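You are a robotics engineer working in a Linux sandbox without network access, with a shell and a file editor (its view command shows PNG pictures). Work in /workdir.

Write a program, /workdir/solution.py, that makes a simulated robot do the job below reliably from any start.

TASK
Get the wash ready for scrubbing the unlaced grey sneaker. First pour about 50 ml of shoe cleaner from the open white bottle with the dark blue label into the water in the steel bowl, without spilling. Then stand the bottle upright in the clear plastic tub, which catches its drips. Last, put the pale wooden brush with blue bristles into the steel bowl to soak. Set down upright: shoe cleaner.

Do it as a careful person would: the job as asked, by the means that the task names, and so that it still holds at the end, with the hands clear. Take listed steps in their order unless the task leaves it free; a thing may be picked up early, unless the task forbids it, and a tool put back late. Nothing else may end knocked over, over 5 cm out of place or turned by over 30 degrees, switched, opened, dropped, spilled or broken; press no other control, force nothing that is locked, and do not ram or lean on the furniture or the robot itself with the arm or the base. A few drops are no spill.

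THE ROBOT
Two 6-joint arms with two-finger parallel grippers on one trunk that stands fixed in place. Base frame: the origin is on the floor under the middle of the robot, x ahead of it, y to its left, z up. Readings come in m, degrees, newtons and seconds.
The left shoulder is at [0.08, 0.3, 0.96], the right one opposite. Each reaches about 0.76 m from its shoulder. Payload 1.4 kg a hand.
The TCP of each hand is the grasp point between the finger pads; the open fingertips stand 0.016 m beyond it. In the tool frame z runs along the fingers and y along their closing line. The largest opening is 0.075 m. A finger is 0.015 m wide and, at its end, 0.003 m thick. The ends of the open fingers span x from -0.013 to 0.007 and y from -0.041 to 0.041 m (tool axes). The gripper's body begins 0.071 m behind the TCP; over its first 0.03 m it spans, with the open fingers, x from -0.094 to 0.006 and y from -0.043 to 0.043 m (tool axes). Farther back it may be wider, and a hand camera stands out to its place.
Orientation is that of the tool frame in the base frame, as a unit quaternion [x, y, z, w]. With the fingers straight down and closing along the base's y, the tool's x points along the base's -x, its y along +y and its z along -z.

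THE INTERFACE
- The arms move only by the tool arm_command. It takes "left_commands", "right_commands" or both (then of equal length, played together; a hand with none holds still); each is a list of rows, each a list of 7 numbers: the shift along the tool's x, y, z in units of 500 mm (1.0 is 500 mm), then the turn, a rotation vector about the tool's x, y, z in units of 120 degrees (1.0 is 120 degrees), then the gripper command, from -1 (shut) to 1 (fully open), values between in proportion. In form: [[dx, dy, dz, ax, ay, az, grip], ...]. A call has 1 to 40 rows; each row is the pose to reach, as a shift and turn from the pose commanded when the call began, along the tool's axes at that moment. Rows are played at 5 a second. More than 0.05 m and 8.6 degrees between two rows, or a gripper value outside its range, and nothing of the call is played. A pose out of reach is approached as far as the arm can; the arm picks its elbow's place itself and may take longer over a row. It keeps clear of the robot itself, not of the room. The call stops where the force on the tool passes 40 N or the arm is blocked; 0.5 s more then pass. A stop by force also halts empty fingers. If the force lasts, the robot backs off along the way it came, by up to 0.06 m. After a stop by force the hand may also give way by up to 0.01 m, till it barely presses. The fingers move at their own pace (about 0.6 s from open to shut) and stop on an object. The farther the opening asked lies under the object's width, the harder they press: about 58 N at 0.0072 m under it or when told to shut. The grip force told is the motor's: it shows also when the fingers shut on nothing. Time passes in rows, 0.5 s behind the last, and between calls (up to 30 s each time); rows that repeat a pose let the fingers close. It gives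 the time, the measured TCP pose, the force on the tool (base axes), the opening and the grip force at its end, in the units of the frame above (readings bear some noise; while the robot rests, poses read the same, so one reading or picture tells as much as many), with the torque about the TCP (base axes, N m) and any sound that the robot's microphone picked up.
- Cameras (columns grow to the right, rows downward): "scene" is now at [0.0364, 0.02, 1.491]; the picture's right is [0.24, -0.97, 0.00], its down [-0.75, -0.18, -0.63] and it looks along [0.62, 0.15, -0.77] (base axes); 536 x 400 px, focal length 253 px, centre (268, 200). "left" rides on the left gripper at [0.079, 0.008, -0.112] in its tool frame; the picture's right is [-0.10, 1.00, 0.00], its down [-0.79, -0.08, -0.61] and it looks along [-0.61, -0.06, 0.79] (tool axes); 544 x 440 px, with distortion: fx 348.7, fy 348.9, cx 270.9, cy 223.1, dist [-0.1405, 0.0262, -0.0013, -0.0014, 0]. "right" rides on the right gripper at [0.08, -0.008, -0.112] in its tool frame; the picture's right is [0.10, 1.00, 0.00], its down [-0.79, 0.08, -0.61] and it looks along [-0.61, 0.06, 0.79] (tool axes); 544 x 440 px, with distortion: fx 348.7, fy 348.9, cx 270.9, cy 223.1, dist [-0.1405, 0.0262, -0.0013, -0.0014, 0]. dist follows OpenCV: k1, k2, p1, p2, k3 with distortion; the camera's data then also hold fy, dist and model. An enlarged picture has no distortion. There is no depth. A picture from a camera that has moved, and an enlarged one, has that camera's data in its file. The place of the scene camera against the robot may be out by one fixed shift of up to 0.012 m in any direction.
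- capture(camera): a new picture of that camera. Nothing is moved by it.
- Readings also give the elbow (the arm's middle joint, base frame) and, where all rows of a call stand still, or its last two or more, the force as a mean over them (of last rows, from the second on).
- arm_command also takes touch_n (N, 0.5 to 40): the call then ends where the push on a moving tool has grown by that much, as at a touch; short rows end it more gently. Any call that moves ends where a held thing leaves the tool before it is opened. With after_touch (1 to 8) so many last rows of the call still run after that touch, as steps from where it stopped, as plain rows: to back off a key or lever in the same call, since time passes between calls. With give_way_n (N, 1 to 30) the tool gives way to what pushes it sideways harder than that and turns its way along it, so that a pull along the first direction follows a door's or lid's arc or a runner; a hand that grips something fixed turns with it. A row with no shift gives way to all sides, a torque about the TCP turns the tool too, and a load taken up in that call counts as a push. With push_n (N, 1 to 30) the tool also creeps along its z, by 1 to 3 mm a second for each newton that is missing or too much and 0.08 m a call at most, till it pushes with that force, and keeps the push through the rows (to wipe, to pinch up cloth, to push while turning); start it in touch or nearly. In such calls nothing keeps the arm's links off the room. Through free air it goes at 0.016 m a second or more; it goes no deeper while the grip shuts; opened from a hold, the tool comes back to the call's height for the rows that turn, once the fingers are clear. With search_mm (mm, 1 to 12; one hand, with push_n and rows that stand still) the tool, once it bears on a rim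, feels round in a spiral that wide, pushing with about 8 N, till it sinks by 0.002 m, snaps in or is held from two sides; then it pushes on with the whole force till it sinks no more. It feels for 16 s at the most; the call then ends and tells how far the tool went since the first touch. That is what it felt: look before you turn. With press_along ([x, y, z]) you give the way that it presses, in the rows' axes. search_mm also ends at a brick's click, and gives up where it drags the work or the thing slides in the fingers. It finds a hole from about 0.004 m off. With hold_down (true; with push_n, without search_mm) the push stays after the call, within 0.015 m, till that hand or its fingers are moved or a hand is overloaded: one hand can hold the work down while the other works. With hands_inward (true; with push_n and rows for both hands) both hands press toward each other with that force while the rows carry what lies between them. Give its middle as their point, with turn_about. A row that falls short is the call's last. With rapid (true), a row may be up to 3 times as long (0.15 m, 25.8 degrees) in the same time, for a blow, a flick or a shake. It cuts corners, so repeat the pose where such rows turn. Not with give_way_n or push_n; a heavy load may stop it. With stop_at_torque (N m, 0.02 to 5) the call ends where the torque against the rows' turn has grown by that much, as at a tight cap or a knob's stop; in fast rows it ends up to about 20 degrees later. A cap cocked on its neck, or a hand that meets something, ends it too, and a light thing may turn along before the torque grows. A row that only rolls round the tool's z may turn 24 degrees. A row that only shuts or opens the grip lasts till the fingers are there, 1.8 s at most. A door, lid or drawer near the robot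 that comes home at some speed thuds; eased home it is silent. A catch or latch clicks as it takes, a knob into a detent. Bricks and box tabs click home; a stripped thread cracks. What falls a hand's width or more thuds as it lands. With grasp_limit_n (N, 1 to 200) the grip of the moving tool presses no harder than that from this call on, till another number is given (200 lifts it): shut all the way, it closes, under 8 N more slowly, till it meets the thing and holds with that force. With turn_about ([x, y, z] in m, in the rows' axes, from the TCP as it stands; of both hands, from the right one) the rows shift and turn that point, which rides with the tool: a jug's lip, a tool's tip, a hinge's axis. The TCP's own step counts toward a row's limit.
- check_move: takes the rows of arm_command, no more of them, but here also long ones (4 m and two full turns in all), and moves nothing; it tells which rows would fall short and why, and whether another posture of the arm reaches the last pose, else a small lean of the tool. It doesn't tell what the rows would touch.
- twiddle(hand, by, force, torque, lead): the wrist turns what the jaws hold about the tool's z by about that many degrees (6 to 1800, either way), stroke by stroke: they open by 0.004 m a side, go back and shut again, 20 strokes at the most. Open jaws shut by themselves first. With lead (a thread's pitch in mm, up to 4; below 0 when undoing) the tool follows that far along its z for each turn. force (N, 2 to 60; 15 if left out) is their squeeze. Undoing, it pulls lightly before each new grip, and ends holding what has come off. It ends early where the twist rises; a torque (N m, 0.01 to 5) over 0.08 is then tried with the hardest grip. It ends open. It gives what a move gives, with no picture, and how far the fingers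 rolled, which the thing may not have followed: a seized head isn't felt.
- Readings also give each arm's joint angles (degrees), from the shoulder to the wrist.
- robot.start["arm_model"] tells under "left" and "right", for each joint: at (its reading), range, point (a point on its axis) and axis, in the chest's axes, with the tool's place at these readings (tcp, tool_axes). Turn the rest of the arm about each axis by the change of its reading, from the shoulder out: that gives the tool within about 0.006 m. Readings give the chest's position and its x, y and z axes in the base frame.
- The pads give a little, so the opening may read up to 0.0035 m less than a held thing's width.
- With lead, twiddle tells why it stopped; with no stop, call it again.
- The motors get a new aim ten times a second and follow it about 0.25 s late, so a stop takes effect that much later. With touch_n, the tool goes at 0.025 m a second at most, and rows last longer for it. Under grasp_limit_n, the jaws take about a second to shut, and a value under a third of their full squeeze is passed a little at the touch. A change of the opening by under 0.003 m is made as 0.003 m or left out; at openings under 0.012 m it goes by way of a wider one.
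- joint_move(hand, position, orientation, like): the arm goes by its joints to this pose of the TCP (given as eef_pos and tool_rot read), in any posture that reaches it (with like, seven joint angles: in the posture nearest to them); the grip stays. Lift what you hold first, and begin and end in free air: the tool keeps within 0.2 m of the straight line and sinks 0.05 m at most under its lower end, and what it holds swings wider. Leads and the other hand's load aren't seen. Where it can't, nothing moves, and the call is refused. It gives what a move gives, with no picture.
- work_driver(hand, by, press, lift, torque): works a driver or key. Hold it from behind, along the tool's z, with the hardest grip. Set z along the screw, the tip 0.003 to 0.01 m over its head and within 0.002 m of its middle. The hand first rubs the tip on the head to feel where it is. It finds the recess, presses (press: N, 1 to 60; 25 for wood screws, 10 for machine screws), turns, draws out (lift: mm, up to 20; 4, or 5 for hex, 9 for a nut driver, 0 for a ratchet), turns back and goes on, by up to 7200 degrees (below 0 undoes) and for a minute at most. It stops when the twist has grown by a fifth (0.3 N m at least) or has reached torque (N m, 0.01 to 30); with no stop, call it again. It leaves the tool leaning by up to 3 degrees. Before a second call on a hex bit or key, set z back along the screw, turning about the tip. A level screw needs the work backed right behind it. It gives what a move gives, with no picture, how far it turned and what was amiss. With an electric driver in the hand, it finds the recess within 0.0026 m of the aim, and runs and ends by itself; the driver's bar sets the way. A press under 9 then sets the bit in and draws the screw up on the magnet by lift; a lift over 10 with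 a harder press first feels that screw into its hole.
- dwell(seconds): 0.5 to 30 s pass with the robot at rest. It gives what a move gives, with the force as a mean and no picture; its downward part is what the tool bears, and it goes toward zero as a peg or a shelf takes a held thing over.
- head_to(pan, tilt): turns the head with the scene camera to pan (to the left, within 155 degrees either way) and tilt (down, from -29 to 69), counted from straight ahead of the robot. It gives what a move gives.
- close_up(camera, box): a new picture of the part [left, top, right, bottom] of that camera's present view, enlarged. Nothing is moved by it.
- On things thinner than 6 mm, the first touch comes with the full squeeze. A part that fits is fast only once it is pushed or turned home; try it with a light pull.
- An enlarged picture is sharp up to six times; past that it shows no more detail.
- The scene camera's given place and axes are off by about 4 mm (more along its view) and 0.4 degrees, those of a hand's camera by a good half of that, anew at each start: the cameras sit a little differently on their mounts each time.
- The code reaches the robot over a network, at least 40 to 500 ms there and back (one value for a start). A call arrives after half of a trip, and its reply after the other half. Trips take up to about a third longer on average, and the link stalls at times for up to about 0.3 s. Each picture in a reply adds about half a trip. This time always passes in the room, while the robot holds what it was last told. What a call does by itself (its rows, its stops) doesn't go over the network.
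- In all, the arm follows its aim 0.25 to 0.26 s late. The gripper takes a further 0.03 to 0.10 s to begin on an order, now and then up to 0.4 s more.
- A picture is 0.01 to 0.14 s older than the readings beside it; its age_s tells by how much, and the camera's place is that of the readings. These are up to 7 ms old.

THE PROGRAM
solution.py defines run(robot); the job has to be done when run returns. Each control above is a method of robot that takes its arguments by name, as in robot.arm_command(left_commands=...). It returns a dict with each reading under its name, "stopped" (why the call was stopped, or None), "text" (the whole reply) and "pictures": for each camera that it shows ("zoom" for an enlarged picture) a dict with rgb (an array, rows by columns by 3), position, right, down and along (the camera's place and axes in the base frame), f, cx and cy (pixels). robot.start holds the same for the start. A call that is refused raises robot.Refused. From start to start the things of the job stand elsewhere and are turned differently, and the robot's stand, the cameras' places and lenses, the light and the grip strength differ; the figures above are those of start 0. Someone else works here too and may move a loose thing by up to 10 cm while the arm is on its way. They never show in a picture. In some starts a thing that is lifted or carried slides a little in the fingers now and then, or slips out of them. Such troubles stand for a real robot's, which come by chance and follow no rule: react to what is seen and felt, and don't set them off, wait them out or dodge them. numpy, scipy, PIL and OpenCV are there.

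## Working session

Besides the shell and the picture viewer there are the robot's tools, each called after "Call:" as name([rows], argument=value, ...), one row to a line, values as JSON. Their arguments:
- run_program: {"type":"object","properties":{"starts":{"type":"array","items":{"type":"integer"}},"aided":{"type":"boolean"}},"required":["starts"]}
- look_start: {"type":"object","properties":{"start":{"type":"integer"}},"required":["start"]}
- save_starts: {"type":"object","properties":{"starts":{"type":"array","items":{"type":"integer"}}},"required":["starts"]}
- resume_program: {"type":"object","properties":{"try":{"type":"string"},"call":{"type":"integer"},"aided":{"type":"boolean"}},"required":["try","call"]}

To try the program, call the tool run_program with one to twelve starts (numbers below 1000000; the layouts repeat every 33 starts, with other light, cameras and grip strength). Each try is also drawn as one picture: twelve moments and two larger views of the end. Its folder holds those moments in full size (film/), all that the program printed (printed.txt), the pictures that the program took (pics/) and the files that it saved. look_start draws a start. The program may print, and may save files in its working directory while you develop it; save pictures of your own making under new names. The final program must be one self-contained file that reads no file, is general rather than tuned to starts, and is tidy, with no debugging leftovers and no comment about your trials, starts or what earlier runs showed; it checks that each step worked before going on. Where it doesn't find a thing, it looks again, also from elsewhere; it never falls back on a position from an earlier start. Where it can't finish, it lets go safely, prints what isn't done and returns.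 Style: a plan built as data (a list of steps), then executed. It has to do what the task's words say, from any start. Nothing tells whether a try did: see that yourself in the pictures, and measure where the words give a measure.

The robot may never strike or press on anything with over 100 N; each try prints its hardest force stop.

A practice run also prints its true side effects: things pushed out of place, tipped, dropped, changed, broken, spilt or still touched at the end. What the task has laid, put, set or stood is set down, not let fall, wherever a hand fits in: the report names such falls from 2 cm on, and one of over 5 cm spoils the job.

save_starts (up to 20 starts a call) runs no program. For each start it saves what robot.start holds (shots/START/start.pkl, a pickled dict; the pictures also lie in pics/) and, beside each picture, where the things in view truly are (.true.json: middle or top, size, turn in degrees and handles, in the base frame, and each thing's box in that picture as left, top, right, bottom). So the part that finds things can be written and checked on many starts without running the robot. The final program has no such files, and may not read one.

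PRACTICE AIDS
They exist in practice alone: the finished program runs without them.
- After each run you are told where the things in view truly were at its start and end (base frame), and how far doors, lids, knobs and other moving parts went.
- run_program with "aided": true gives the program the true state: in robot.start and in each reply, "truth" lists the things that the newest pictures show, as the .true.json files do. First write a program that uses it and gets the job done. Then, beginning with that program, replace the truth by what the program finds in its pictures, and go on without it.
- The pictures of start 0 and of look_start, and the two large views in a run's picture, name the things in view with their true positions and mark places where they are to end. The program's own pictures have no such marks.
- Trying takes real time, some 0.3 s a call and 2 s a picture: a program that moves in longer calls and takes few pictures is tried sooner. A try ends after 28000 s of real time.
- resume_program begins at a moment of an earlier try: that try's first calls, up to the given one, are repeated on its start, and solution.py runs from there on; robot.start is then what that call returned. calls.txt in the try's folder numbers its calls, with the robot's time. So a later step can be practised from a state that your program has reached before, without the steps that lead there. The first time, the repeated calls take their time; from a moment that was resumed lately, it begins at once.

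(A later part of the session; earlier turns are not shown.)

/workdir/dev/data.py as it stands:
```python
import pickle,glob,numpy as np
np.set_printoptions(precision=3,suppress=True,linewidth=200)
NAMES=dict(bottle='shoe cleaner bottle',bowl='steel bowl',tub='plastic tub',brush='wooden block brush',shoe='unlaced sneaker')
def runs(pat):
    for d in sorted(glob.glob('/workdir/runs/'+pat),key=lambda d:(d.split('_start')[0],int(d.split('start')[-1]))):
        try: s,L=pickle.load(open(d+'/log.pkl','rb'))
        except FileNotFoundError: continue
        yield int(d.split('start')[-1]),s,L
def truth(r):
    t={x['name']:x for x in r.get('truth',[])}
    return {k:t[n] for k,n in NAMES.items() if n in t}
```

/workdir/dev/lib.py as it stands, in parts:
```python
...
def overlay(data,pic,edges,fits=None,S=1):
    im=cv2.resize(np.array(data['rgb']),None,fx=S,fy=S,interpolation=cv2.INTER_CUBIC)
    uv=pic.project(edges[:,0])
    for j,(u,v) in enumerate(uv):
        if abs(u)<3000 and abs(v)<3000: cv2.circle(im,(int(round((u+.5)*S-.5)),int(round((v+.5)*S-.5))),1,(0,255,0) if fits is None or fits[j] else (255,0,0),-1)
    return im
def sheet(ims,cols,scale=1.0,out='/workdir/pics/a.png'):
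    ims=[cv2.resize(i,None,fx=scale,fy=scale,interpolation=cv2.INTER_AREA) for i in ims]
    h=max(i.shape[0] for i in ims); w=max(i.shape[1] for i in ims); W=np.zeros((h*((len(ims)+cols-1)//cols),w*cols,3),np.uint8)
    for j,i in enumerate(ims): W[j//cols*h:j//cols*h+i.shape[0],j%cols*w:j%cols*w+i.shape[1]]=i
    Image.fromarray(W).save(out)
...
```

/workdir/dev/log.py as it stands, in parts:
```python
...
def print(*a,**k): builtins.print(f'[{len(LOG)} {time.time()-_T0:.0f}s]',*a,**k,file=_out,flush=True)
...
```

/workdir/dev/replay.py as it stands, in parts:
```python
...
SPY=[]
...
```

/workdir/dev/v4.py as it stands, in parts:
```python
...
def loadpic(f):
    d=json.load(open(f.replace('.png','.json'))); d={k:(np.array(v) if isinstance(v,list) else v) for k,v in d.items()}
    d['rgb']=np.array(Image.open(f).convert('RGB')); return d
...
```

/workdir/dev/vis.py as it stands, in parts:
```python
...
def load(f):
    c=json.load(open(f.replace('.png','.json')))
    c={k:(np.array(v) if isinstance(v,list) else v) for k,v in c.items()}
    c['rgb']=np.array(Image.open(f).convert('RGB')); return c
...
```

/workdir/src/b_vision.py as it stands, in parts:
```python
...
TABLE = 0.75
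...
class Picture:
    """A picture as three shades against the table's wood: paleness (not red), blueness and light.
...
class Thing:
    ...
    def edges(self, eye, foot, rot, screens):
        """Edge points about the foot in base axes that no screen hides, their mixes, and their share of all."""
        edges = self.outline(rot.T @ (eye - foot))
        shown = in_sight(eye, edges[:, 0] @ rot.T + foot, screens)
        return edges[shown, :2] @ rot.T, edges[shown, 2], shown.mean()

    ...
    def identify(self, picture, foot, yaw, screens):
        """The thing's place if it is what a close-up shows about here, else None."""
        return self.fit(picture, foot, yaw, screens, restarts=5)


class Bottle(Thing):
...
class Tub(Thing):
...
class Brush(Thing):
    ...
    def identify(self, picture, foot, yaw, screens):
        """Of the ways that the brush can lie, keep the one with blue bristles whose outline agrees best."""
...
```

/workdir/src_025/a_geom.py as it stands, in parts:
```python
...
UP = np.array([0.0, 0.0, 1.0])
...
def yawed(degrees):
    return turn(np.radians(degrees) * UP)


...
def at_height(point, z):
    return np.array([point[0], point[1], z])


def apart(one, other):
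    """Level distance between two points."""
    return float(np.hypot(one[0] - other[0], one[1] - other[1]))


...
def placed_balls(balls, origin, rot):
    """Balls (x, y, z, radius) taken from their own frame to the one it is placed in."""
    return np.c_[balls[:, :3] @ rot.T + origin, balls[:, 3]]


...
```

```bash
cd /workdir; cat src/c_arm.py src/d_eyes.py
```

```text
# ---------------------------------------------------------------- the arms

JOINTS = [0, 1, 3, 4, 5, 6]
SHOULDER, ELBOW, ROLL = np.eye(6)[[1, 2, 5]]
BEND = np.array([0.0, -0.5, 1.0, -0.5, 0.0, 0.0])                    # draws the hand in, keeping its height and pitch
ROLL_AXIS = np.array([-0.044, 0.0, 0.0])
MOTOR_GIVE = 1.0 / np.array([80.0, 80.0, 80.0, 10.0, 10.0, 10.0])    # rad per N m
LINK_GIVE = np.array([0.002, 0.002, 0.002, 0.008, 0.008, 0.008])     # rad per N m
FRICTION = np.radians([0.2, 0.75, 0.55, 0.6, 0.15, 0.15])            # half dead band
OFFSET_DOUBT = np.r_[np.radians([1.0, 1.5, 1.0, 1.3, 1.6, 2.2]), 0.008, 0.008, 0.004]
OFFSET_DRIFT = np.r_[np.radians([0.12, 0.15, 0.15, 0.3, 0.3, 0.3]), 0.0005, 0.0005, 0.0005]
STRAIGHTEST_ELBOW = np.radians(33.0)    # any straighter, and the hand strays from its readings
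TIGHTEST_ELBOW = np.radians(152.0)      # any tighter, and the wrist nears the trunk
WIDEST = 0.075

# The hand as balls (x, y, z, radius) in tool axes; a finger's y counts from its pad.
FINGER = np.array([[0.0, 0.002, 0.008, 0.009], [-0.006, 0.003, -0.008, 0.012], [-0.01, 0.006, -0.027, 0.016],
                   [0.0, 0.011, -0.052, 0.015], [-0.028, 0.011, -0.05, 0.015], [-0.054, 0.011, -0.058, 0.014],
                   [-0.078, 0.011, -0.064, 0.014]])
PALM = np.array([[x, y, -0.088, 0.021] for x, y in product((-0.012, -0.044, -0.076), (-0.027, 0.0, 0.027))]
                + [[-0.044, 0.0, -0.115, 0.04], [-0.044, 0.0, -0.15, 0.038]])
CAMERA = np.array([[0.02, 0.0, -0.115, 0.01], [0.038, 0.0, -0.117, 0.01], [0.056, 0.0, -0.119, 0.01],
                   [0.088, 0.0, -0.122, 0.022]])

Hold = namedtuple("Hold", "thing foot rot width")    # a thing's pose in tool axes, and the fingers' opening


class Link:
    """The robot's controls, with the newest readings kept."""

    def __init__(self, robot):
        self.robot = robot
        self.readings = robot.start

    def call(self, control, **arguments):
        try:
            reply = getattr(self.robot, control)(**arguments)
        except self.robot.Refused as refusal:
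            raise Trouble(f"{control} was refused: {refusal}") from refusal
        if "time" in reply:
            self.readings = reply
        return reply


class Arm:
    """One soft arm.

    Three sets of joint angles are told apart: those commanded, those the motors read
    (behind the command by friction and load), and those of the links (off the readings by
    flex and by offsets that the hand's camera measures). Poses given and returned are the links'.
    """

    def __init__(self, link, side):
        self.link, self.side = link, side
        start = link.robot.start
        model, chest = start["arm_model"][side], np.array(start["chest position"])
        self.home = np.radians(model["at"])[JOINTS]
        self.limits = np.radians(model["range"])[JOINTS] + np.radians([3.0, -3.0])
        self.limits[2] = STRAIGHTEST_ELBOW, TIGHTEST_ELBOW
        self.pivots = np.array(model["point"])[JOINTS] + chest
        self.axes = unit(np.array(model["axis"])[JOINTS])
        self.home_tcp = np.array(model["tcp"]) + chest
        self.home_rot = Rotation.from_matrix(np.array(model["tool_axes"]).T).as_matrix()
        self.base = at_height(self.pivots[0], 0.0)
        self.command, self.grip, self.hold = self.home.copy(), 1.0, None
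        self.adrift = False    # stopped, so that the commanded pose is not known
        self.way_back = []     # poses that take the empty hand out from among the things
        self.offsets = np.zeros(9)    # of each joint, then of the base against the scene camera
        self.offset_doubt = np.diag(OFFSET_DOUBT ** 2)
        self.lag = np.r_[0.0, FRICTION, np.zeros(6)]    # load in N, each joint's friction, each joint's bias
        self.lag_doubt = np.diag(np.r_[0.0, 0.25 * FRICTION, 0.5 * FRICTION] ** 2)

    # readings

    def read(self, name):
        return self.link.readings[f"{self.side}_{name}"]

    @property
    def motors(self):
        return np.radians(self.read("joint angles"))[JOINTS]

    @property
    def joints(self):
        return self.motors + self.offsets[:6] + LINK_GIVE * self.lag[0] * self.levers(self.motors)

    @property
    def pose(self):
        return self.chain(self.joints)[:2]

    @property
    def gripping(self):
        return self.hold is not None and self.read("width") > self.hold.width - 0.012

    # shape

    def chain(self, joints):
        """TCP, tool axes, joint points and joint axes at these angles."""
        rot, shift = np.eye(3), self.offsets[6:]
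        pivots, axes = np.empty((6, 3)), np.empty((6, 3))
        for i in range(6):
            pivots[i], axes[i] = rot @ self.pivots[i] + shift, rot @ self.axes[i]
            rot = rot @ turn(self.axes[i] * (joints[i] - self.home[i]))
            shift = pivots[i] - rot @ self.pivots[i]
        return rot @ self.home_tcp + shift, rot @ self.home_rot, pivots, axes

    def solve(self, tcp, rot, joints=None):
        """Link angles for a pose, near the given ones; None if out of reach."""
        joints, worst = self.home if joints is None else joints, np.inf
        for count in range(30):
            now, now_rot, pivots, axes = self.chain(joints)
            miss = np.r_[tcp - now, 0.3 * cv2.Rodrigues(rot @ now_rot.T)[0].ravel()]
            if np.linalg.norm(miss) < 1e-4:
                return joints
            if count > 6 and np.linalg.norm(miss) > 0.97 * worst:
                break
            worst = np.linalg.norm(miss)
            jacobian = np.vstack([np.cross(axes, now - pivots).T, 0.3 * axes.T])
            step = jacobian.T @ np.linalg.solve(jacobian @ jacobian.T + 1e-6 * np.eye(6), miss)
            joints = np.clip(joints + step * min(1.0, 0.5 / np.abs(step).max()), *self.limits.T)
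        return None

    def allowed(self, joints):
        """The nearest angles within the limits."""
        return np.clip(joints + BEND * max(0.0, STRAIGHTEST_ELBOW - joints @ ELBOW), *self.limits.T)

    def bearing(self, point):
        """Azimuth of a point from this arm's base."""
        return azimuth(point - self.base)

    def balls(self, joints, opening=WIDEST, camera=True):
        """The hand and forearm as balls in the base frame."""
        tcp, rot, pivots, _ = self.chain(joints)
        finger = FINGER + [0.0, opening / 2, 0.0, 0.0]
        hand = np.vstack([finger, finger * [1, -1, 1, 1], PALM] + [CAMERA] * camera)
        links = np.vstack([np.linspace(pivots[2], pivots[3], 6), pivots[4]])
        return np.vstack([placed_balls(hand, tcp, rot), np.c_[links, np.full(7, 0.05)]])

    def held_pose(self, joints, hold=None):
        """Foot and axes of a held thing."""
        hold, (tcp, rot) = hold or self.hold, self.chain(joints)[:2]
        return tcp + rot @ hold.foot, rot @ hold.rot

    def clearance(self, path, things, hold=None):
        """The least gap along a path between the arm, with what it holds, and the things or the table."""
        balls = np.vstack([self.balls(joints, hold.width if hold else WIDEST) for joints in path])
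        gap = (balls[:, 2] - balls[:, 3]).min() - TABLE
        if hold:
            balls = np.vstack([balls] + [placed_balls(hold.thing.balls, *self.held_pose(j, hold)) for j in path])
        return min([gap] + [(thing.distance(balls[:, :3]) - balls[:, 3]).min() for thing in things])

    def path_through(self, poses, joints=None, step=0.015):
        """Link angles along straight lines through poses, from the first of them; None if out of reach."""
        path = [self.solve(*poses[0], joints)]
        for (begin, begin_rot), (end, end_rot) in zip(poses, poses[1:]):
            spin = turn_between(begin_rot, end_rot)
            for part in eased(int(1.3 * max(np.linalg.norm(end - begin), 0.25 * np.linalg.norm(spin)) / step) + 2):
                if path[-1] is None:
                    return None
                path.append(self.solve(begin + (end - begin) * part, turn(spin * part) @ begin_rot, path[-1]))
        return None if path[-1] is None else path

    # the motors' lag

    def levers(self, joints):
        """Torque on each joint of one newton of load."""
        if self.hold is None:
            return np.zeros(6)
        tcp, rot, pivots, axes = self.chain(joints)
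        centre = tcp + rot @ (self.hold.foot + self.hold.rot @ self.hold.thing.centre)
        return (np.cross(centre - pivots, -UP) * axes).sum(1)

    def expect_load(self, weight, doubt=0.0):
        self.lag[0] = weight
        self.lag_doubt[0, :] = self.lag_doubt[:, 0] = 0.0
        self.lag_doubt[0, 0] = doubt ** 2

    def lag_terms(self, motors, ways):
        return np.c_[MOTOR_GIVE * self.levers(motors), -np.diag(ways), np.eye(6)]

    def resting(self, motors):
        """The command that bears the load at these angles and strains against nothing else."""
        return motors - self.lag_terms(motors, np.zeros(6)) @ self.lag

    def learn_lag(self, terms, seen):
        """Kalman update of the lag from the joints that have just moved."""
        moved = np.diag(terms[:, 1:7]) != 0
        terms, seen = terms[moved], seen[moved]
        self.lag_doubt[7:, 7:] += np.diag((0.15 * FRICTION) ** 2)
        # a commanded pose fixes the bend of a nearly straight arm poorly
        loose = 0.005 * BEND[moved] / np.sin(max(0.1, self.motors @ ELBOW - 0.24))
        noise = np.diag((0.12 * FRICTION[moved] + 0.001) ** 2) + np.outer(loose, loose)
        gain = self.lag_doubt @ terms.T @ np.linalg.inv(terms @ self.lag_doubt @ terms.T + noise)
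        self.lag += gain @ (seen - terms @ self.lag)
        self.lag_doubt -= gain @ terms @ self.lag_doubt

    # moving

    def send(self, commands):
        """Play commanded joint angles as rows."""
        steps, last = [], self.command
        for command in commands:
            (a, rot_a), (b, rot_b) = self.chain(last)[:2], self.chain(command)[:2]
            parts = 1 + int(max(np.linalg.norm(b - a) / 0.046, np.linalg.norm(turn_between(rot_a, rot_b)) / 0.14))
            steps += [last + (command - last) * (k + 1) / parts for k in range(parts)]
            last = command
        for chunk in np.array_split(np.array(steps), (len(steps) + 39) // 40):
            origin, frame = self.chain(self.command)[:2]
            rows = []
            for command in chunk:
                tcp, rot = self.chain(command)[:2]
                rows.append([*map(float, frame.T @ (tcp - origin) / 0.5),
                             *map(float, frame.T @ turn_between(frame, rot) / np.radians(120.0)), self.grip])
            self.adrift = True
            stopped = self.link.call("arm_command", **{f"{self.side}_commands": rows})["stopped"]
            if stopped:
                raise Trouble(f"the {self.side} arm was stopped: {stopped}")
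            self.command, self.adrift = chunk[-1], False

    def follow(self, path, free=True):
        """Go through link angles, leading each motor by its expected lag.

        The last row drops the lead for friction, so that the joints rest without strain.
        Only a move through free air teaches anything about the lag.
        """
        commands, ways, turning = [], np.zeros(6), self.motors
        for joints in path:
            motors = joints - self.offsets[:6] - LINK_GIVE * self.lag[0] * self.levers(joints)
            going = np.abs(motors - turning) > 0.001
            ways = np.where(going, np.sign(motors - turning), ways)
            turning = np.where(going, motors, turning)
            terms = self.lag_terms(motors, ways)
            commands.append(motors - terms @ self.lag)
        self.send(commands + [commands[-1]] * 2 + [self.resting(motors)])
        if np.linalg.norm(self.chain(self.motors)[0] - self.chain(motors)[0]) > 0.035:
            self.adrift = True
            raise Trouble(f"the {self.side} arm does not follow")
        if free:
            self.learn_lag(terms, self.motors - commands[-1])

    def reaching(self, *poses, step=0.015):
        """Link angles from here along straight lines through poses."""
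        joints = self.allowed(self.joints)
        path = self.path_through([self.chain(joints)[:2], *poses], joints, step)
        if path is None:
            raise Trouble(f"the {self.side} arm cannot reach there")
        return path[1:]

    def move(self, *poses, speed=0.12, free=True):
        self.follow(self.reaching(*poses, step=speed / 5.0), free)

    def settle(self, tcp, rot, within, speed=0.06):
        """Go to a pose, and correct while the hand has come to rest too far from it."""
        for _ in range(3):
            if np.linalg.norm(self.pose[0] - tcp) > within:
                self.move((tcp, rot), speed=speed)

    def travel(self, pose, things):
        """Swing the empty hand to a pose, raising the shoulder as far as the things in between need."""
        start, goal = self.joints, self.solve(*pose)
        if goal is None:
            raise Trouble(f"the {self.side} arm cannot reach there")
        parts = eased(int(np.abs(goal - start).max() / 0.075) + 4)
        paths = [[start + (goal - start) * part - SHOULDER * lift * np.sin(np.pi * part) for part in parts]
                 for lift in np.radians([0.0, 6.0, 12.0, 20.0, 30.0])]
        self.follow(max(paths, key=lambda path: min(self.clearance(path, things), 0.05)))

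    def resume(self):
        """After a stop the commanded pose is unknown; an absolute move on the spot fixes it."""
        self.command = self.allowed(self.resting(self.motors))
        tcp, rot = self.chain(self.command)[:2]
        self.link.call("joint_move", hand=self.side, position=list(map(float, tcp - self.offsets[6:])),
                       orientation=list(map(float, Rotation.from_matrix(rot).as_quat())),
                       like=self.read("joint angles"))
        self.adrift = False

    def roll(self, command, angles):
        """Roll the wrist alone, to the left, by each of some degrees from a command.

        A loaded hand that ends a call far below its aim counts as blocked, so the last row
        leaves half of the load to the joints' friction.
        """
        commands = command - np.radians(angles)[:, None] * ROLL
        commands[-1] += 0.5 * MOTOR_GIVE * self.lag[0] * self.levers(self.motors)
        self.send(commands)

    def set_opening(self, opening):
        self.grip = float(2.0 * opening / WIDEST - 1.0)
        self.send([self.command] * 5)

    def unload(self, tcp, rot):
        """Head for a pose while ceasing to bear the load, which so sinks onto what is under it."""
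        motors = self.reaching((tcp, rot))[-1] - self.offsets[:6]
        self.expect_load(0.0)
        self.send([*np.linspace(self.command, self.resting(motors), 9)[1:], self.resting(motors)])


# ---------------------------------------------------------------- seeing

WORK_AREA, WORK_SPAN = np.array([0.57, -0.02, TABLE + 0.05]), 0.74


class Eyes:
    """Keeps the places of the things, and the arms' offsets, in step with the cameras."""

    def __init__(self, link, arms, things):
        self.link, self.arms, self.things = link, arms, things
        self.view, self.raised = None, 0.0
        self.bare = np.zeros(GRID.shape[:2], bool)

    @property
    def standing(self):
        """The things that have been found and are in no hand."""
        held = [arm.hold.thing for arm in self.arms if arm.hold]
        return [thing for thing in self.things if thing.foot is not None and thing not in held]

    def screens(self, thing, looking=None):
        """Balls for all that may hide a thing."""
        margin = [0.0, 0.0, 0.0, 0.0 if looking else 0.003]
        balls = [arm.balls(arm.joints, arm.read("width"), arm is not looking) + margin for arm in self.arms]
        balls += [placed_balls(arm.hold.thing.balls, *arm.held_pose(arm.joints))
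                  for arm in self.arms if arm.hold and arm.hold.thing is not thing]
        balls += [placed_balls(other.balls, other.foot, yawed(other.yaw))
                  for other in self.standing if other is not thing]
        return np.vstack(balls)

    # the scene camera

    def face(self, pan):
        self.link.call("head_to", pan=pan, tilt=50.0)
        self.view = Picture(self.link.call("capture", camera="scene")["pictures"]["scene"], np.zeros(3))

    def zoom(self, centre, span):
        """An enlarged picture, span metres high, round a point."""
        centre, size = centre - self.raised * UP, np.array(self.view.shades.shape[1::-1], float)
        half = size / 2 * min(1.0, self.view.focal[1] * span / ((centre - self.view.eye) @ self.view.axes[2]) / size[1])
        middle = np.clip(self.view.project(centre), half, size - half)
        reply = self.link.call("close_up", camera="scene", box=list(map(float, [*(middle - half), *(middle + half)])))
        return Picture(reply["pictures"]["zoom"], self.raised * UP)

    def close_look(self, thing, foot):
        return self.zoom(foot + thing.height / 2 * UP, thing.span)

    def calibrate(self, ruler):
        """Correct the scene camera's height from how large a thing of known size looks."""
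        for foot, yaw in ruler.candidates(self.zoom(WORK_AREA, WORK_SPAN)):
            found = ruler.fit(self.close_look(ruler, foot), foot, yaw, self.screens(ruler), height_doubt=0.02)
            if found:
                self.raised += TABLE - found.foot[2]
                return

    def locate(self, thing, picture):
        """Search a picture for a thing, and measure the likely places in close-ups."""
        for foot, yaw in thing.candidates(picture):
            found = thing.identify(self.close_look(thing, foot), foot, yaw, self.screens(thing))
            if found:
                thing.foot, thing.yaw, thing.measured = at_height(found.foot, TABLE), found.yaw, True
                return True
        return False

    def survey(self, things):
        """Look whether things are still where they were, and find those that are not; returns the latter.

        A thing that should show but does not is left without a place.
        """
        wide, changed = self.zoom(WORK_AREA, WORK_SPAN), []
        pale, blue, light = from_above(wide, 0.0)
        wood = (np.abs(pale) < 0.13) & (np.abs(blue) < 0.15) & (np.abs(light) < 0.6)
        self.bare |= wood & wide.shows(wide.project(GRID))
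        for thing in things:
            foot, yaw, screens = thing.foot, thing.yaw, self.screens(thing)
            found = foot is not None and thing.measured and thing.fit(wide, foot, yaw, screens, search=16)
            if found and apart(found.foot, foot) < 0.007 and abs(found.yaw - yaw) < 6.0:
                continue
            should_show = foot is not None and thing.edges(wide.eye, foot, yawed(yaw), screens)[2] > 0.7
            if not self.locate(thing, wide) and should_show:
                thing.foot = None
            if foot is None or thing.foot is None or apart(thing.foot, foot) > 0.012:
                changed.append(thing)
        return changed

    def water(self, bowl):
        """Millilitres in the bowl, or None if they cannot be read where the bowl should be."""
        picture, screens = self.zoom(bowl.foot + 0.06 * UP, 0.21), self.screens(bowl)
        found = bowl.fit(picture, bowl.foot, 0.0, screens, height_doubt=0.02)
        return bowl.water(picture, found.foot, screens) if found and apart(found.foot, bowl.foot) < 0.015 else None

    def watch(self, arm):
        """Correct the arm's offsets from where the thing in its hand is seen, if it is."""
        joints, thing = arm.joints, arm.hold.thing
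        foot, rot = arm.held_pose(joints)
        picture = self.close_look(thing, foot)
        edges, mixes, shown = thing.edges(picture.eye, foot, rot, self.screens(thing))

        def placed(x):
            new_foot, new_rot = arm.held_pose(joints + x[:6])
            return edges @ rot @ new_rot.T + new_foot + x[6:]

        if shown > 0.3:
            doubt = arm.offset_doubt + np.diag((0.3 * OFFSET_DOUBT) ** 2)
            fit = fit_edges(picture, placed, mixes, doubt, 30, (12, 8, 5, 3, 3))
            if fit.fits.mean() > 0.5:
                arm.offsets, arm.offset_doubt = arm.offsets + fit.x, fit.doubt

    # the hands' cameras

    def through_hand(self, arm):
        tcp, rot = arm.pose
        rot = rot @ Rotation.from_quat(arm.read("tool_rot")).as_matrix().T
        data = self.link.call("capture", camera=arm.side)["pictures"][arm.side]
        return Picture(data, tcp - rot @ arm.read("eef_pos"), rot)

    def sight(self, arm, target):
        """Correct the arm's offsets and the target's place from its camera; False if the target is not there."""
        picture, things, joints, (seen_from, seen_rot) = self.through_hand(arm), self.standing, arm.joints, arm.pose
        parts = [thing.edges(picture.eye, thing.foot, yawed(thing.yaw), self.screens(thing, arm)) for thing in things]
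        edges, mixes = np.vstack([part[0] for part in parts]), np.vstack([part[1] for part in parts])
        owner = np.repeat(np.arange(len(things)), [len(part[0]) for part in parts])
        points, swing = edges + np.array([thing.foot for thing in things])[owner, None], np.cross(UP, edges)
        own = owner == things.index(target)

        def placed(x):
            tcp, rot = arm.chain(joints + x[:6])[:2]
            slack = x[9:].reshape(-1, 4)[owner, None]
            return (points + slack[..., :3] + slack[..., 3:] * swing - tcp - x[6:9]) @ rot @ seen_rot.T + seen_from

        for drift in (OFFSET_DRIFT, 0.6 * OFFSET_DOUBT):
            doubt = np.diag(np.r_[drift, [0.002, 0.002, 0.001, 0.015] * len(things)] ** 2)
            doubt[:9, :9] += arm.offset_doubt
            x, known, seen, fits = fit_edges(picture, placed, mixes, doubt, 60, (16, 12, 8, 5, 3, 3), restarts=7)
            plausible = x @ np.linalg.solve(doubt, x) < 35.0
            if plausible and fits[own].sum() >= max(20, 0.4 * target.crisp * seen[own].sum()):
                break
        else:
            return False
        arm.offsets, arm.offset_doubt = arm.offsets + x[:9], known[:9, :9]
        slack = x[9:].reshape(-1, 4)[things.index(target)]
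        target.foot, target.yaw = target.foot + slack[:3], target.yaw + np.degrees(slack[3])
        return True

    def sight_held(self, arm):
        """Measure how a held thing lies between the pads: as it did, or else slid and pivoted."""
        picture, hold, (tcp, rot) = self.through_hand(arm), arm.hold, arm.pose
        foot, held_rot = arm.held_pose(arm.joints)
        edges, mixes, _ = hold.thing.edges(picture.eye, foot, held_rot, self.screens(hold.thing, arm))
        points = (edges + foot - tcp) @ rot

        def placed(x):
            return (points @ turn(x[3:]).T + x[:3]) @ rot.T + tcp

        still = fit_edges(picture, placed, mixes, np.diag([0.002, 0.001, 0.002, 0.01, 0.012, 0.01]) ** 2,
                          10, (8, 5, 3, 3))
        slid = fit_edges(picture, placed, mixes, np.diag([0.008, 0.002, 0.005, 0.02, 0.1, 0.02]) ** 2,
                         60, (16, 12, 8, 5, 3, 3), restarts=7)
        x, _, seen, fits = slid if slid.fits.sum() > 1.3 * still.fits.sum() else still
        if fits.sum() > max(15, 0.4 * seen.sum()):
            arm.hold = hold._replace(foot=turn(x[3:]) @ hold.foot + x[:3], rot=turn(x[3:]) @ hold.rot)
```

```bash
cd /workdir; cat dev/p1.py; cat dev/v9.py; cat dev/v6.py; cat dev/v4.py; cat /tmp/ed.py; cat dev/log.py; cat dev/sum.sh
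```

```text
from lib import *
import time; sys.path.insert(0,'/workdir'); import kin
class FR: Refused=Exception
def world(i):
    r=FR(); r.start=kin.start(i); l=Link(r); T=kin.layout(i); th={}
    for k,C in dict(bottle=Bottle,bowl=Bowl,tub=Tub,brush=Brush).items():
        t=C(); t.foot=at_height(T[k]['centre'],TABLE); t.yaw=T[k]['yaw']; th[k]=t
    return Arm(l,'left'),Arm(l,'right'),th
def desc(g):
    if g is None: return '-'
    return f'{g.arm.side[0]} p{np.degrees(np.arcsin(-g.rot[2,2])):.0f} l{np.degrees(np.arcsin(g.rot[2,1])):.0f}'
if __name__=='__main__':
  for i in range(33):
    t0=time.time(); L,R,th=world(i); B,W,T,C=[th[k] for k in('bottle','bowl','tub','brush')]
    g=body_grasp(R,B,[W,T,C]); s=f'{i:2d} R{apart(B.foot,R.base):.3f} body {desc(g)}'
    if g: s+=f' gap {grasp_gap(g,B,[W,T,C])*1e3:.0f}'
    else:
        n=neck_grasp([L,R],B,[W,T,C]); s+=f' neck {desc(n)}'+(f' gap {grasp_gap(n,B,[W,T,C],False)*1e3:.0f} short {(grasp_pose(n,B)[0]-B.foot)@unit(at_height(n.rot[:,2],0))*-1e3:.0f}' if n else '')
        g=Grasp(R,0.108*UP,tool_axes(0,22),0.061,0.01); B.foot=np.array([0.65,-0.3,TABLE])
    h=hold_at(grasp_pose(g,B),B,0.061); pp=pouring_poses(R,h,W,[W,T,C]); sd=set_down_poses(R,h,T.foot,[W,C],0.06)
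    s+=' | pour '+('-' if pp is None else f'sw{azimuth(pp[2][1][:,2])-R.bearing(W.foot):.0f} z{rolled(pp[2],45)[0][2]:.3f} gap {gap_along(R,pp+[rolled(pp[2],32),rolled(pp[2],64)],[W,T,C],h)*1e3:.0f}')+f' tub {sd is not None}'
    B.foot=T.foot.copy()
    b=brush_grasp([L,R],C,[W,T,B],W); s+=f' | brush {desc(b)}'
    if b: sps=soaking_poses(b.arm,hold_at(grasp_pose(b,C),C,0.041),W,[W,T,B]); sp=sps[1]; s+=f' gap {grasp_gap(b,C,[W,T,B])*1e3:.0f} soak p{np.degrees(np.arcsin(-sp[1][2,2])):.0f} z{sp[0][2]:.3f} gap {gap_along(b.arm,sps,[W,T,B])*1e3:.0f}'
    print(s,f'{time.time()-t0:.1f}s')
from v4 import *
D=pickle.load(open('/tmp/bottles.pkl','rb'))
for n in (141,143,149,156,169,185,187):
    D.append(dict(name=119,data=loadpic(f'/workdir/runs/028_start119/pics/{n}_zoom.png'),raised=0.0,c=np.array([0.708,-0.244,TABLE]),true=None,tub=True,sc=np.array([[0,0,0,0.001]]),tubfoot=np.array([0.697,-0.242,TABLE]),tubyaw=-131))
S={True:[],False:[]}; W=[]; dd=[]; SH=[]
for k,d in enumerate(D):
    p=Picture(d['data'],d['raised']*UP); sc=d['sc']
    if d['tubfoot'] is not None: sc=np.vstack([sc,placed_balls(Tub.balls,d['tubfoot'],yawed(d['tubyaw']))])
    b=Bottle(); b.crisp=0.0; SPY.clear(); r=b.identify(p,d['c'],0.0,sc)
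    if not r: print('none',d['name'],d['tub']); continue
    S[d['tub']].append(r.share)
    if d['tub']:
        SH.append(b.edges(p.eye,r.foot,np.eye(3),sc)[2])
        r0=b.identify(p,d['c'],0.0,d['sc']); dd.append(r.foot-r0.foot)
    if k%2==0:
        for off in (0.05,-0.05):
            SPY.clear(); w=b.identify(p,r.foot+off*unit(at_height(r.foot-p.eye,0)),0.0,sc)
            if w and apart(w.foot,r.foot)>0.01: W.append(w.share)
print('tub',np.sort(S[True]).round(2),'\ntable',np.percentile(S[False],[0,10,50]).round(2),len(S[False]),'shift',(np.abs(dd).max(0)*1e3).round(1),'wrong',np.sort(W)[-6:].round(2),'shown',np.percentile(SH,[0,50]))
from v4 import *
import sys
def centre(p,h):
    s=np.array(p.shades.shape[1::-1])/2; ray=np.r_[(s-p.centre)/p.focal,1]@p.axes
    return at_height(p.eye+ray*(TABLE+h-p.eye[2])/ray[2],TABLE)
D=[]
for pat in ('025_*','021_*'):
  for name,s,L in runs(pat):
    got=set()
    for i,e in enumerate(L):
        if e[1]!='close_up' or e[3]['pictures']['zoom']['f']<800: continue
        T=truth(e[3]); job,_=job_at(s,L,i+1); p=Picture(e[3]['pictures']['zoom'],job.eyes.raised*UP); c=centre(p,0.094)
        if 'bottle' in T and apart(c,T['bottle']['centre'])<0.035 and not any(a.hold for a in job.arms):
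            D.append(dict(name=name,data=e[3]['pictures']['zoom'],raised=job.eyes.raised,c=c,true=T['bottle']['centre'],tub=T['bottle']['centre'][2]>0.846,sc=job.eyes.screens(job.bottle),
                     tubfoot=job.tub.foot,tubyaw=job.tub.yaw))
pickle.dump(D,open('/tmp/bottles.pkl','wb')); print(len(D))
from replay import *
import json
def loadpic(f):
    d=json.load(open(f.replace('.png','.json'))); d={k:(np.array(v) if isinstance(v,list) else v) for k,v in d.items()}
    d['rgb']=np.array(Image.open(f).convert('RGB')); return d
if __name__=='__main__':
    ims=[]
    print(json.load(open('/workdir/runs/028_start119/pics/141_zoom.json')))
    for n in (141,142,143,147,149,185):
        d=loadpic(f'/workdir/runs/028_start119/pics/{n}_zoom.png'); p=Picture(d,np.zeros(3)); b=Bottle(); SPY.clear()
        r=b.fit(p,np.array([0.714,-0.243,TABLE]),0.0,np.array([[0,0,0,0.001]]))
        f=SPY[-1][3]; print(n,r,f.fits.sum(),f.seen.sum())
        ims.append(overlay(d,p,SPY[-1][2],f.fits))
    sheet(ims,3,0.9)
def sub(path, old, new):
    s=open(path).read(); assert s.count(old)==1,(path,s.count(old),old[:60]); open(path,'w').write(s.replace(old,new))
def between(path, a, b, new):
    s=open(path).read(); assert s.count(a)==1,(path,s.count(a),a); i=s.index(a); j=len(s) if b is None else s.index(b,i+1); open(path,'w').write(s[:i]+new+s[j:])
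A,B,C,D,E,F=['/workdir/src/'+n for n in('a_geom.py','b_vision.py','c_arm.py','d_eyes.py','e_plan.py','f_job.py')]

import pickle, builtins, time
np.set_printoptions(precision=4,suppress=True,linewidth=200)
LOG=[]; _T0=time.time()
_call=Link.call; _out=open('notes.txt','w')
def print(*a,**k): builtins.print(f'[{len(LOG)} {time.time()-_T0:.0f}s]',*a,**k,file=_out,flush=True)
_JOB=[]; TRUTH={}
NAMES={'shoe cleaner bottle':'bottle','steel bowl':'bowl','plastic tub':'tub','wooden block brush':'brush'}
def _state():
    if not _JOB: return None
    j=_JOB[0]
    return dict(things={k:(None if getattr(j,k).foot is None else getattr(j,k).foot.copy(),getattr(j,k).yaw) for k in NAMES.values()},raised=j.eyes.raised,
        arms={a.side:dict(offsets=a.offsets.copy(),doubt=a.offset_doubt.copy(),lag=a.lag.copy(),command=a.command.copy(),pose=a.pose,hold=a.hold and (NAMES.get(a.hold.thing.name,'brush'),a.hold.foot,a.hold.rot,a.hold.width)) for a in j.arms})
def _logged(self,control,**k):
    st=_state()
    r=_call(self,control,**k)
    for t in r.get('truth',[]):
        n=NAMES.get(t['name'])
        if n:
            held=_JOB and _JOB[0].carrier(getattr(_JOB[0],n))
            if n in TRUTH and not held and np.linalg.norm(np.subtract(t['centre'],TRUTH[n]['centre']))>0.0025: print('TRUTH moved',n,TRUTH[n]['centre'],t['centre'],t.get('yaw'),t.get('tilt'))
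            TRUTH[n]=t
    LOG.append((len(LOG)+1,control,{a:b for a,b in k.items() if 'commands' not in a},{a:b for a,b in r.items() if a!='text'},{a:b for a,b in self.readings.items() if a not in('pictures','text','truth')},st))
    if r['stopped']: print('STOP',r['stopped'])
    return r
Link.call=_logged
_init=Job.__init__
def _jinit(self,robot): _init(self,robot); _JOB.append(self)
Job.__init__=_jinit
def _trace(cls,name,after):
    f=getattr(cls,name)
    def g(self,*a,**k):
        try: r=f(self,*a,**k)
        except Trouble as t: print(name,'raised',t); raise
        after(self,r,*a,**k); return r
    setattr(cls,name,g)
def _held(arm):
    h=arm.hold; n=NAMES.get(h.thing.name,'brush'); f,r=arm.held_pose(arm.joints); c=f+r[:,2]*h.thing.height/2
    s=f'{n} foot {(h.foot*1e3).round(1)} pitch {np.degrees(np.arctan2(-h.rot[2,2],-h.rot[0,2])):.1f} w {arm.read("width")} load {arm.lag[0]:.2f} tilt {np.degrees(np.arccos(min(1,r[2,2]))):.1f}'
    if n in TRUTH: s+=f' true tilt {TRUTH[n].get("tilt")} est-true {((c-TRUTH[n]["centre"]-_world())*1e3).round(0)}'
    return s
def _world():
    j=_JOB[0]; return at_height(j.tub.foot,0)-at_height(TRUTH['tub']['centre'],0) if 'tub' in TRUTH and j.tub.foot is not None else 0
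_trace(Eyes,'sight',lambda s,r,arm,t: print('sight',r,arm.side,t.name,'offs',np.degrees(arm.offsets[:6]).round(1),(arm.offsets[6:]*1e3).round(0),'tcp-foot',((arm.pose[0]-t.foot)*1e3).round(0)))
_trace(Eyes,'sight_held',lambda s,r,arm: print('held',_held(arm)))
_trace(Eyes,'watch',lambda s,r,arm: print('watch',_held(arm)))
_trace(Arm,'unload',lambda s,r,*p: print(' unload err',((s.pose[0]-p[0])*1e3).round(0),'rot',np.degrees(turn_between(p[1],s.pose[1])).round(1),_held(s)))
_trace(Eyes,'survey',lambda s,r,t: r and print('survey changed',[(x.name,x.foot) for x in r]))
_trace(Arm,'move',lambda s,r,*p,**k: print(' move',s.side,'err',((s.pose[0]-p[-1][0])*1e3).round(0),'rot',np.degrees(turn_between(p[-1][1],s.pose[1])).round(1),_held(s) if s.hold else ''))
_trace(Arm,'set_opening',lambda s,r,o: print(' grip',s.side,o,s.read('width'),s.read('gripper_force')))
for _n in('measure','shift','take','pour','stand_in_tub','soak'): _trace(Job,_n,lambda s,r,*a,_n=_n: print('== done',_n))
_roll=Arm.roll
def _r(self,c,a):
    j=_JOB[0]; print('dip',round(j.deepest,1),round(j.poured,1),'(before)'); _roll(self,c,a)
Arm.roll=_r
_run=run
def run(robot):
    try: _run(robot)
    finally: pickle.dump((robot.start,LOG),open('log.pkl','wb'))
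for d in runs/$1_*; do echo "== $d"; grep -E "Trouble|Done|Not done|TRUTH" $d/notes.txt | cut -c1-170 | sed 's/stopped in row.*held thing left.*/SLIP/' | head -${2:-14}; echo "   dips $(grep ' dip ' $d/notes.txt | sed 's/.*dip //' | awk '$2>2.4||$1>86' | tr '\n' ';')"; done
```

```bash
cd /workdir; ./build.sh >/dev/null; cat build.sh; cat dev/lib.py; cat dev/replay.py; cd dev; cat > v10.py <<'EOF'
from v4 import *
D=pickle.load(open('/tmp/bottles.pkl','rb'))
for n in (141,143,149,156,169,185,187):
    D.append(dict(name=119,data=loadpic(f'/workdir/runs/028_start119/pics/{n}_zoom.png'),raised=0.0,c=np.array([0.708,-0.244,TABLE]),true=None,tub=True,sc=np.array([[0,0,0,0.001]]),tubfoot=np.array([0.697,-0.242,TABLE]),tubyaw=-131))
ims=[]
for k,d in enumerate(D):
    if not d['tub']: continue
    p=Picture(d['data'],d['raised']*UP); sc=np.vstack([d['sc'],placed_balls(Tub.balls,d['tubfoot'],yawed(d['tubyaw']))])
    b=Bottle(); b.crisp=0.0; SPY.clear(); r=b.identify(p,d['c'],0.0,sc)
    sh0=b.edges(p.eye,d['c'],np.eye(3),d['sc'])[2]; sh=b.edges(p.eye,d['c'],np.eye(3),sc)[2]
    print(d['name'],r and round(r.share,2),'shown',round(sh0,2),round(sh,2),'off',None if d['true'] is None else round(apart(d['c'],d['true'])*1e3),len(SPY), SPY and (SPY[-1][3].fits.sum(),SPY[-1][3].seen.sum()))
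EOF
python v10.py
```

```text
#!/bin/sh
cd /workdir; cat src/[a-y]_*.py "$@" > solution.py; python3 -m py_compile solution.py
import sys; sys.path.insert(0,'/workdir/dev')
from data import *
import glob as _g
exec(''.join(open(f).read() for f in sorted(_g.glob('/workdir/src/[a-y]_*.py'))))
from PIL import Image
def overlay(data,pic,edges,fits=None,S=1):
    im=cv2.resize(np.array(data['rgb']),None,fx=S,fy=S,interpolation=cv2.INTER_CUBIC)
    uv=pic.project(edges[:,0])
    for j,(u,v) in enumerate(uv):
        if abs(u)<3000 and abs(v)<3000: cv2.circle(im,(int(round((u+.5)*S-.5)),int(round((v+.5)*S-.5))),1,(0,255,0) if fits is None or fits[j] else (255,0,0),-1)
    return im
def sheet(ims,cols,scale=1.0,out='/workdir/pics/a.png'):
    ims=[cv2.resize(i,None,fx=scale,fy=scale,interpolation=cv2.INTER_AREA) for i in ims]
    h=max(i.shape[0] for i in ims); w=max(i.shape[1] for i in ims); W=np.zeros((h*((len(ims)+cols-1)//cols),w*cols,3),np.uint8)
    for j,i in enumerate(ims): W[j//cols*h:j//cols*h+i.shape[0],j%cols*w:j%cols*w+i.shape[1]]=i
    Image.fromarray(W).save(out)
def shrink(d,k):
    im=cv2.resize(np.array(d['rgb']),None,fx=k,fy=k,interpolation=cv2.INTER_AREA); kx,ky=im.shape[1]/np.shape(d['rgb'])[1],im.shape[0]/np.shape(d['rgb'])[0]
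    return dict(d,rgb=im,f=d['f']*kx,fy=d['f']*ky,cx=(d['cx']+.5)*kx-.5,cy=(d['cy']+.5)*ky-.5)
"""Rebuild a Job as it was before call n of a logged run, serving the logged reply."""
from lib import *
class Fake:
    class Refused(Exception): pass
    def __init__(s,start): s.start=start
def job_at(start,L,n):
    e=L[n-1]; st=e[5]
    job=Job(Fake(start)); job.link.readings=L[n-2][4] if n>1 else start
    for k,(f,y) in st['things'].items(): t=getattr(job,k); t.foot=f; t.yaw=y
    job.eyes.raised=st['raised']
    for a in job.arms:
        s=st['arms'][a.side]; a.offsets=s['offsets'].copy(); a.offset_doubt=s['doubt'].copy(); a.lag=s['lag'].copy(); a.command=s['command']
        if s['hold']: a.hold=Hold(getattr(job,s['hold'][0]),*s['hold'][1:])
    def call(control,**k):
        assert control==e[1],(control,e[1]); job.link.readings=e[4]; return e[3]
    job.link.call=call
    return job,e
SPY=[]
_fit=fit_edges
def fit_edges(picture,placed,mixes,doubt,*a,**k):
    r=_fit(picture,placed,mixes,doubt,*a,**k); SPY.append((picture,placed(0*r[0]),placed(r[0]),r,doubt)); return r
import lib; lib.fit_edges=fit_edges
3 0.66 shown 1.0 0.67 off 11 2 (np.int64(61), np.int64(93))
16 0.62 shown 1.0 0.68 off 6 2 (np.int64(56), np.int64(91))
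16 0.49 shown 0.67 0.6 off 28 2 (np.int64(36), np.int64(73))
19 0.7 shown 1.0 0.67 off 13 2 (np.int64(64), np.int64(92))
21 0.63 shown 1.0 0.67 off 10 2 (np.int64(57), np.int64(91))
21 None shown 0.24 0.24 off 9 0 []
23 0.7 shown 1.0 0.67 off 7 2 (np.int64(64), np.int64(92))
24 0.65 shown 1.0 0.67 off 10 2 (np.int64(60), np.int64(92))
25 0.77 shown 1.0 0.67 off 14 2 (np.int64(70), np.int64(91))
25 0.77 shown 1.0 0.71 off 27 2 (np.int64(71), np.int64(92))
25 0.76 shown 1.0 0.67 off 12 2 (np.int64(70), np.int64(92))
25 0.74 shown 1.0 0.66 off 13 2 (np.int64(68), np.int64(92))
26 0.76 shown 1.0 0.66 off 11 2 (np.int64(68), np.int64(90))
28 0.74 shown 1.0 0.68 off 20 2 (np.int64(68), np.int64(92))
28 0.83 shown 0.59 0.59 off 30 2 (np.int64(43), np.int64(52))
28 0.8 shown 0.34 0.34 off 25 2 (np.int64(43), np.int64(54))
28 None shown 0.21 0.21 off 12 0 []
28 None shown 0.22 0.22 off 17 0 []
29 0.82 shown 1.0 0.67 off 30 2 (np.int64(75), np.int64(91))
30 0.77 shown 1.0 0.66 off 5 2 (np.int64(71), np.int64(92))
30 None shown 0.1 0.0 off 7 0 []
32 0.76 shown 1.0 0.68 off 25 2 (np.int64(70), np.int64(92))
32 None shown 0.07 0.07 off 13 0 []
2 0.72 shown 1.0 0.68 off 8 2 (np.int64(66), np.int64(92))
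3 0.7 shown 1.0 0.67 off 14 2 (np.int64(64), np.int64(92))
6 0.79 shown 1.0 0.67 off 29 2 (np.int64(72), np.int64(91))
10 0.64 shown 1.0 0.66 off 10 2 (np.int64(59), np.int64(92))
10 0.62 shown 1.0 0.75 off 30 2 (np.int64(57), np.int64(92))
10 0.58 shown 0.76 0.58 off 11 2 (np.int64(45), np.int64(78))
10 0.55 shown 0.62 0.45 off 30 2 (np.int64(43), np.int64(78))
11 0.57 shown 1.0 0.67 off 5 2 (np.int64(52), np.int64(91))
11 0.62 shown 1.0 0.67 off 33 2 (np.int64(56), np.int64(91))
11 0.65 shown 1.0 0.68 off 25 2 (np.int64(59), np.int64(91))
11 None shown 0.24 0.09 off 16 0 []
13 0.72 shown 1.0 0.66 off 25 2 (np.int64(66), np.int64(92))
13 None shown 0.0 0.0 off 35 0 []
15 0.73 shown 1.0 0.67 off 15 2 (np.int64(66), np.int64(91))
17 0.78 shown 1.0 0.67 off 12 2 (np.int64(71), np.int64(91))
18 0.66 shown 1.0 0.67 off 5 2 (np.int64(60), np.int64(91))
22 0.76 shown 1.0 0.66 off 18 2 (np.int64(69), np.int64(91))
22 None shown 0.0 0.0 off 9 0 []
26 0.71 shown 1.0 0.67 off 12 2 (np.int64(64), np.int64(90))
31 0.75 shown 1.0 0.67 off 23 2 (np.int64(68), np.int64(91))
119 0.64 shown 1.0 0.67 off None 2 (np.int64(58), np.int64(91))
119 0.71 shown 1.0 0.67 off None 2 (np.int64(65), np.int64(91))
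119 0.67 shown 1.0 0.67 off None 2 (np.int64(61), np.int64(91))
119 0.65 shown 1.0 0.67 off None 2 (np.int64(59), np.int64(91))
119 0.69 shown 1.0 0.67 off None 2 (np.int64(63), np.int64(91))
119 0.68 shown 1.0 0.67 off None 2 (np.int64(62), np.int64(91))
119 0.7 shown 1.0 0.67 off None 2 (np.int64(64), np.int64(91))
```

```bash
cd /workdir/dev; cat > v11.py <<'EOF'
from v4 import *
D=pickle.load(open('/tmp/bottles.pkl','rb'))
ims=[]
for k,d in enumerate(D):
    if not d['tub']: continue
    p=Picture(d['data'],d['raised']*UP); sc=np.vstack([d['sc'],placed_balls(Tub.balls,d['tubfoot'],yawed(d['tubyaw']))])
    b=Bottle(); b.crisp=0.0; SPY.clear(); r=b.identify(p,d['c'],0.0,sc)
    if r and r.share<0.635 and len(ims)<6:
        ims.append(overlay(d['data'],p,SPY[-1][2],SPY[-1][3].fits)[:,100:440]); print(d['name'],r.share,(r.foot-at_height(d['true'],TABLE))*1e3)
sheet(ims,3,1.0)
EOF
python v11.py
```

```text
16 0.6153846153846154 [ 5.96  -6.252  1.303]
16 0.4931506849315068 [ 6.868 -6.56   0.486]
21 0.6263736263736264 [ 1.63  -9.441  2.818]
10 0.6195652173913043 [7.005 0.589 2.994]
10 0.5769230769230769 [7.741 0.406 2.387]
10 0.5512820512820513 [7.145 0.589 2.952]
```

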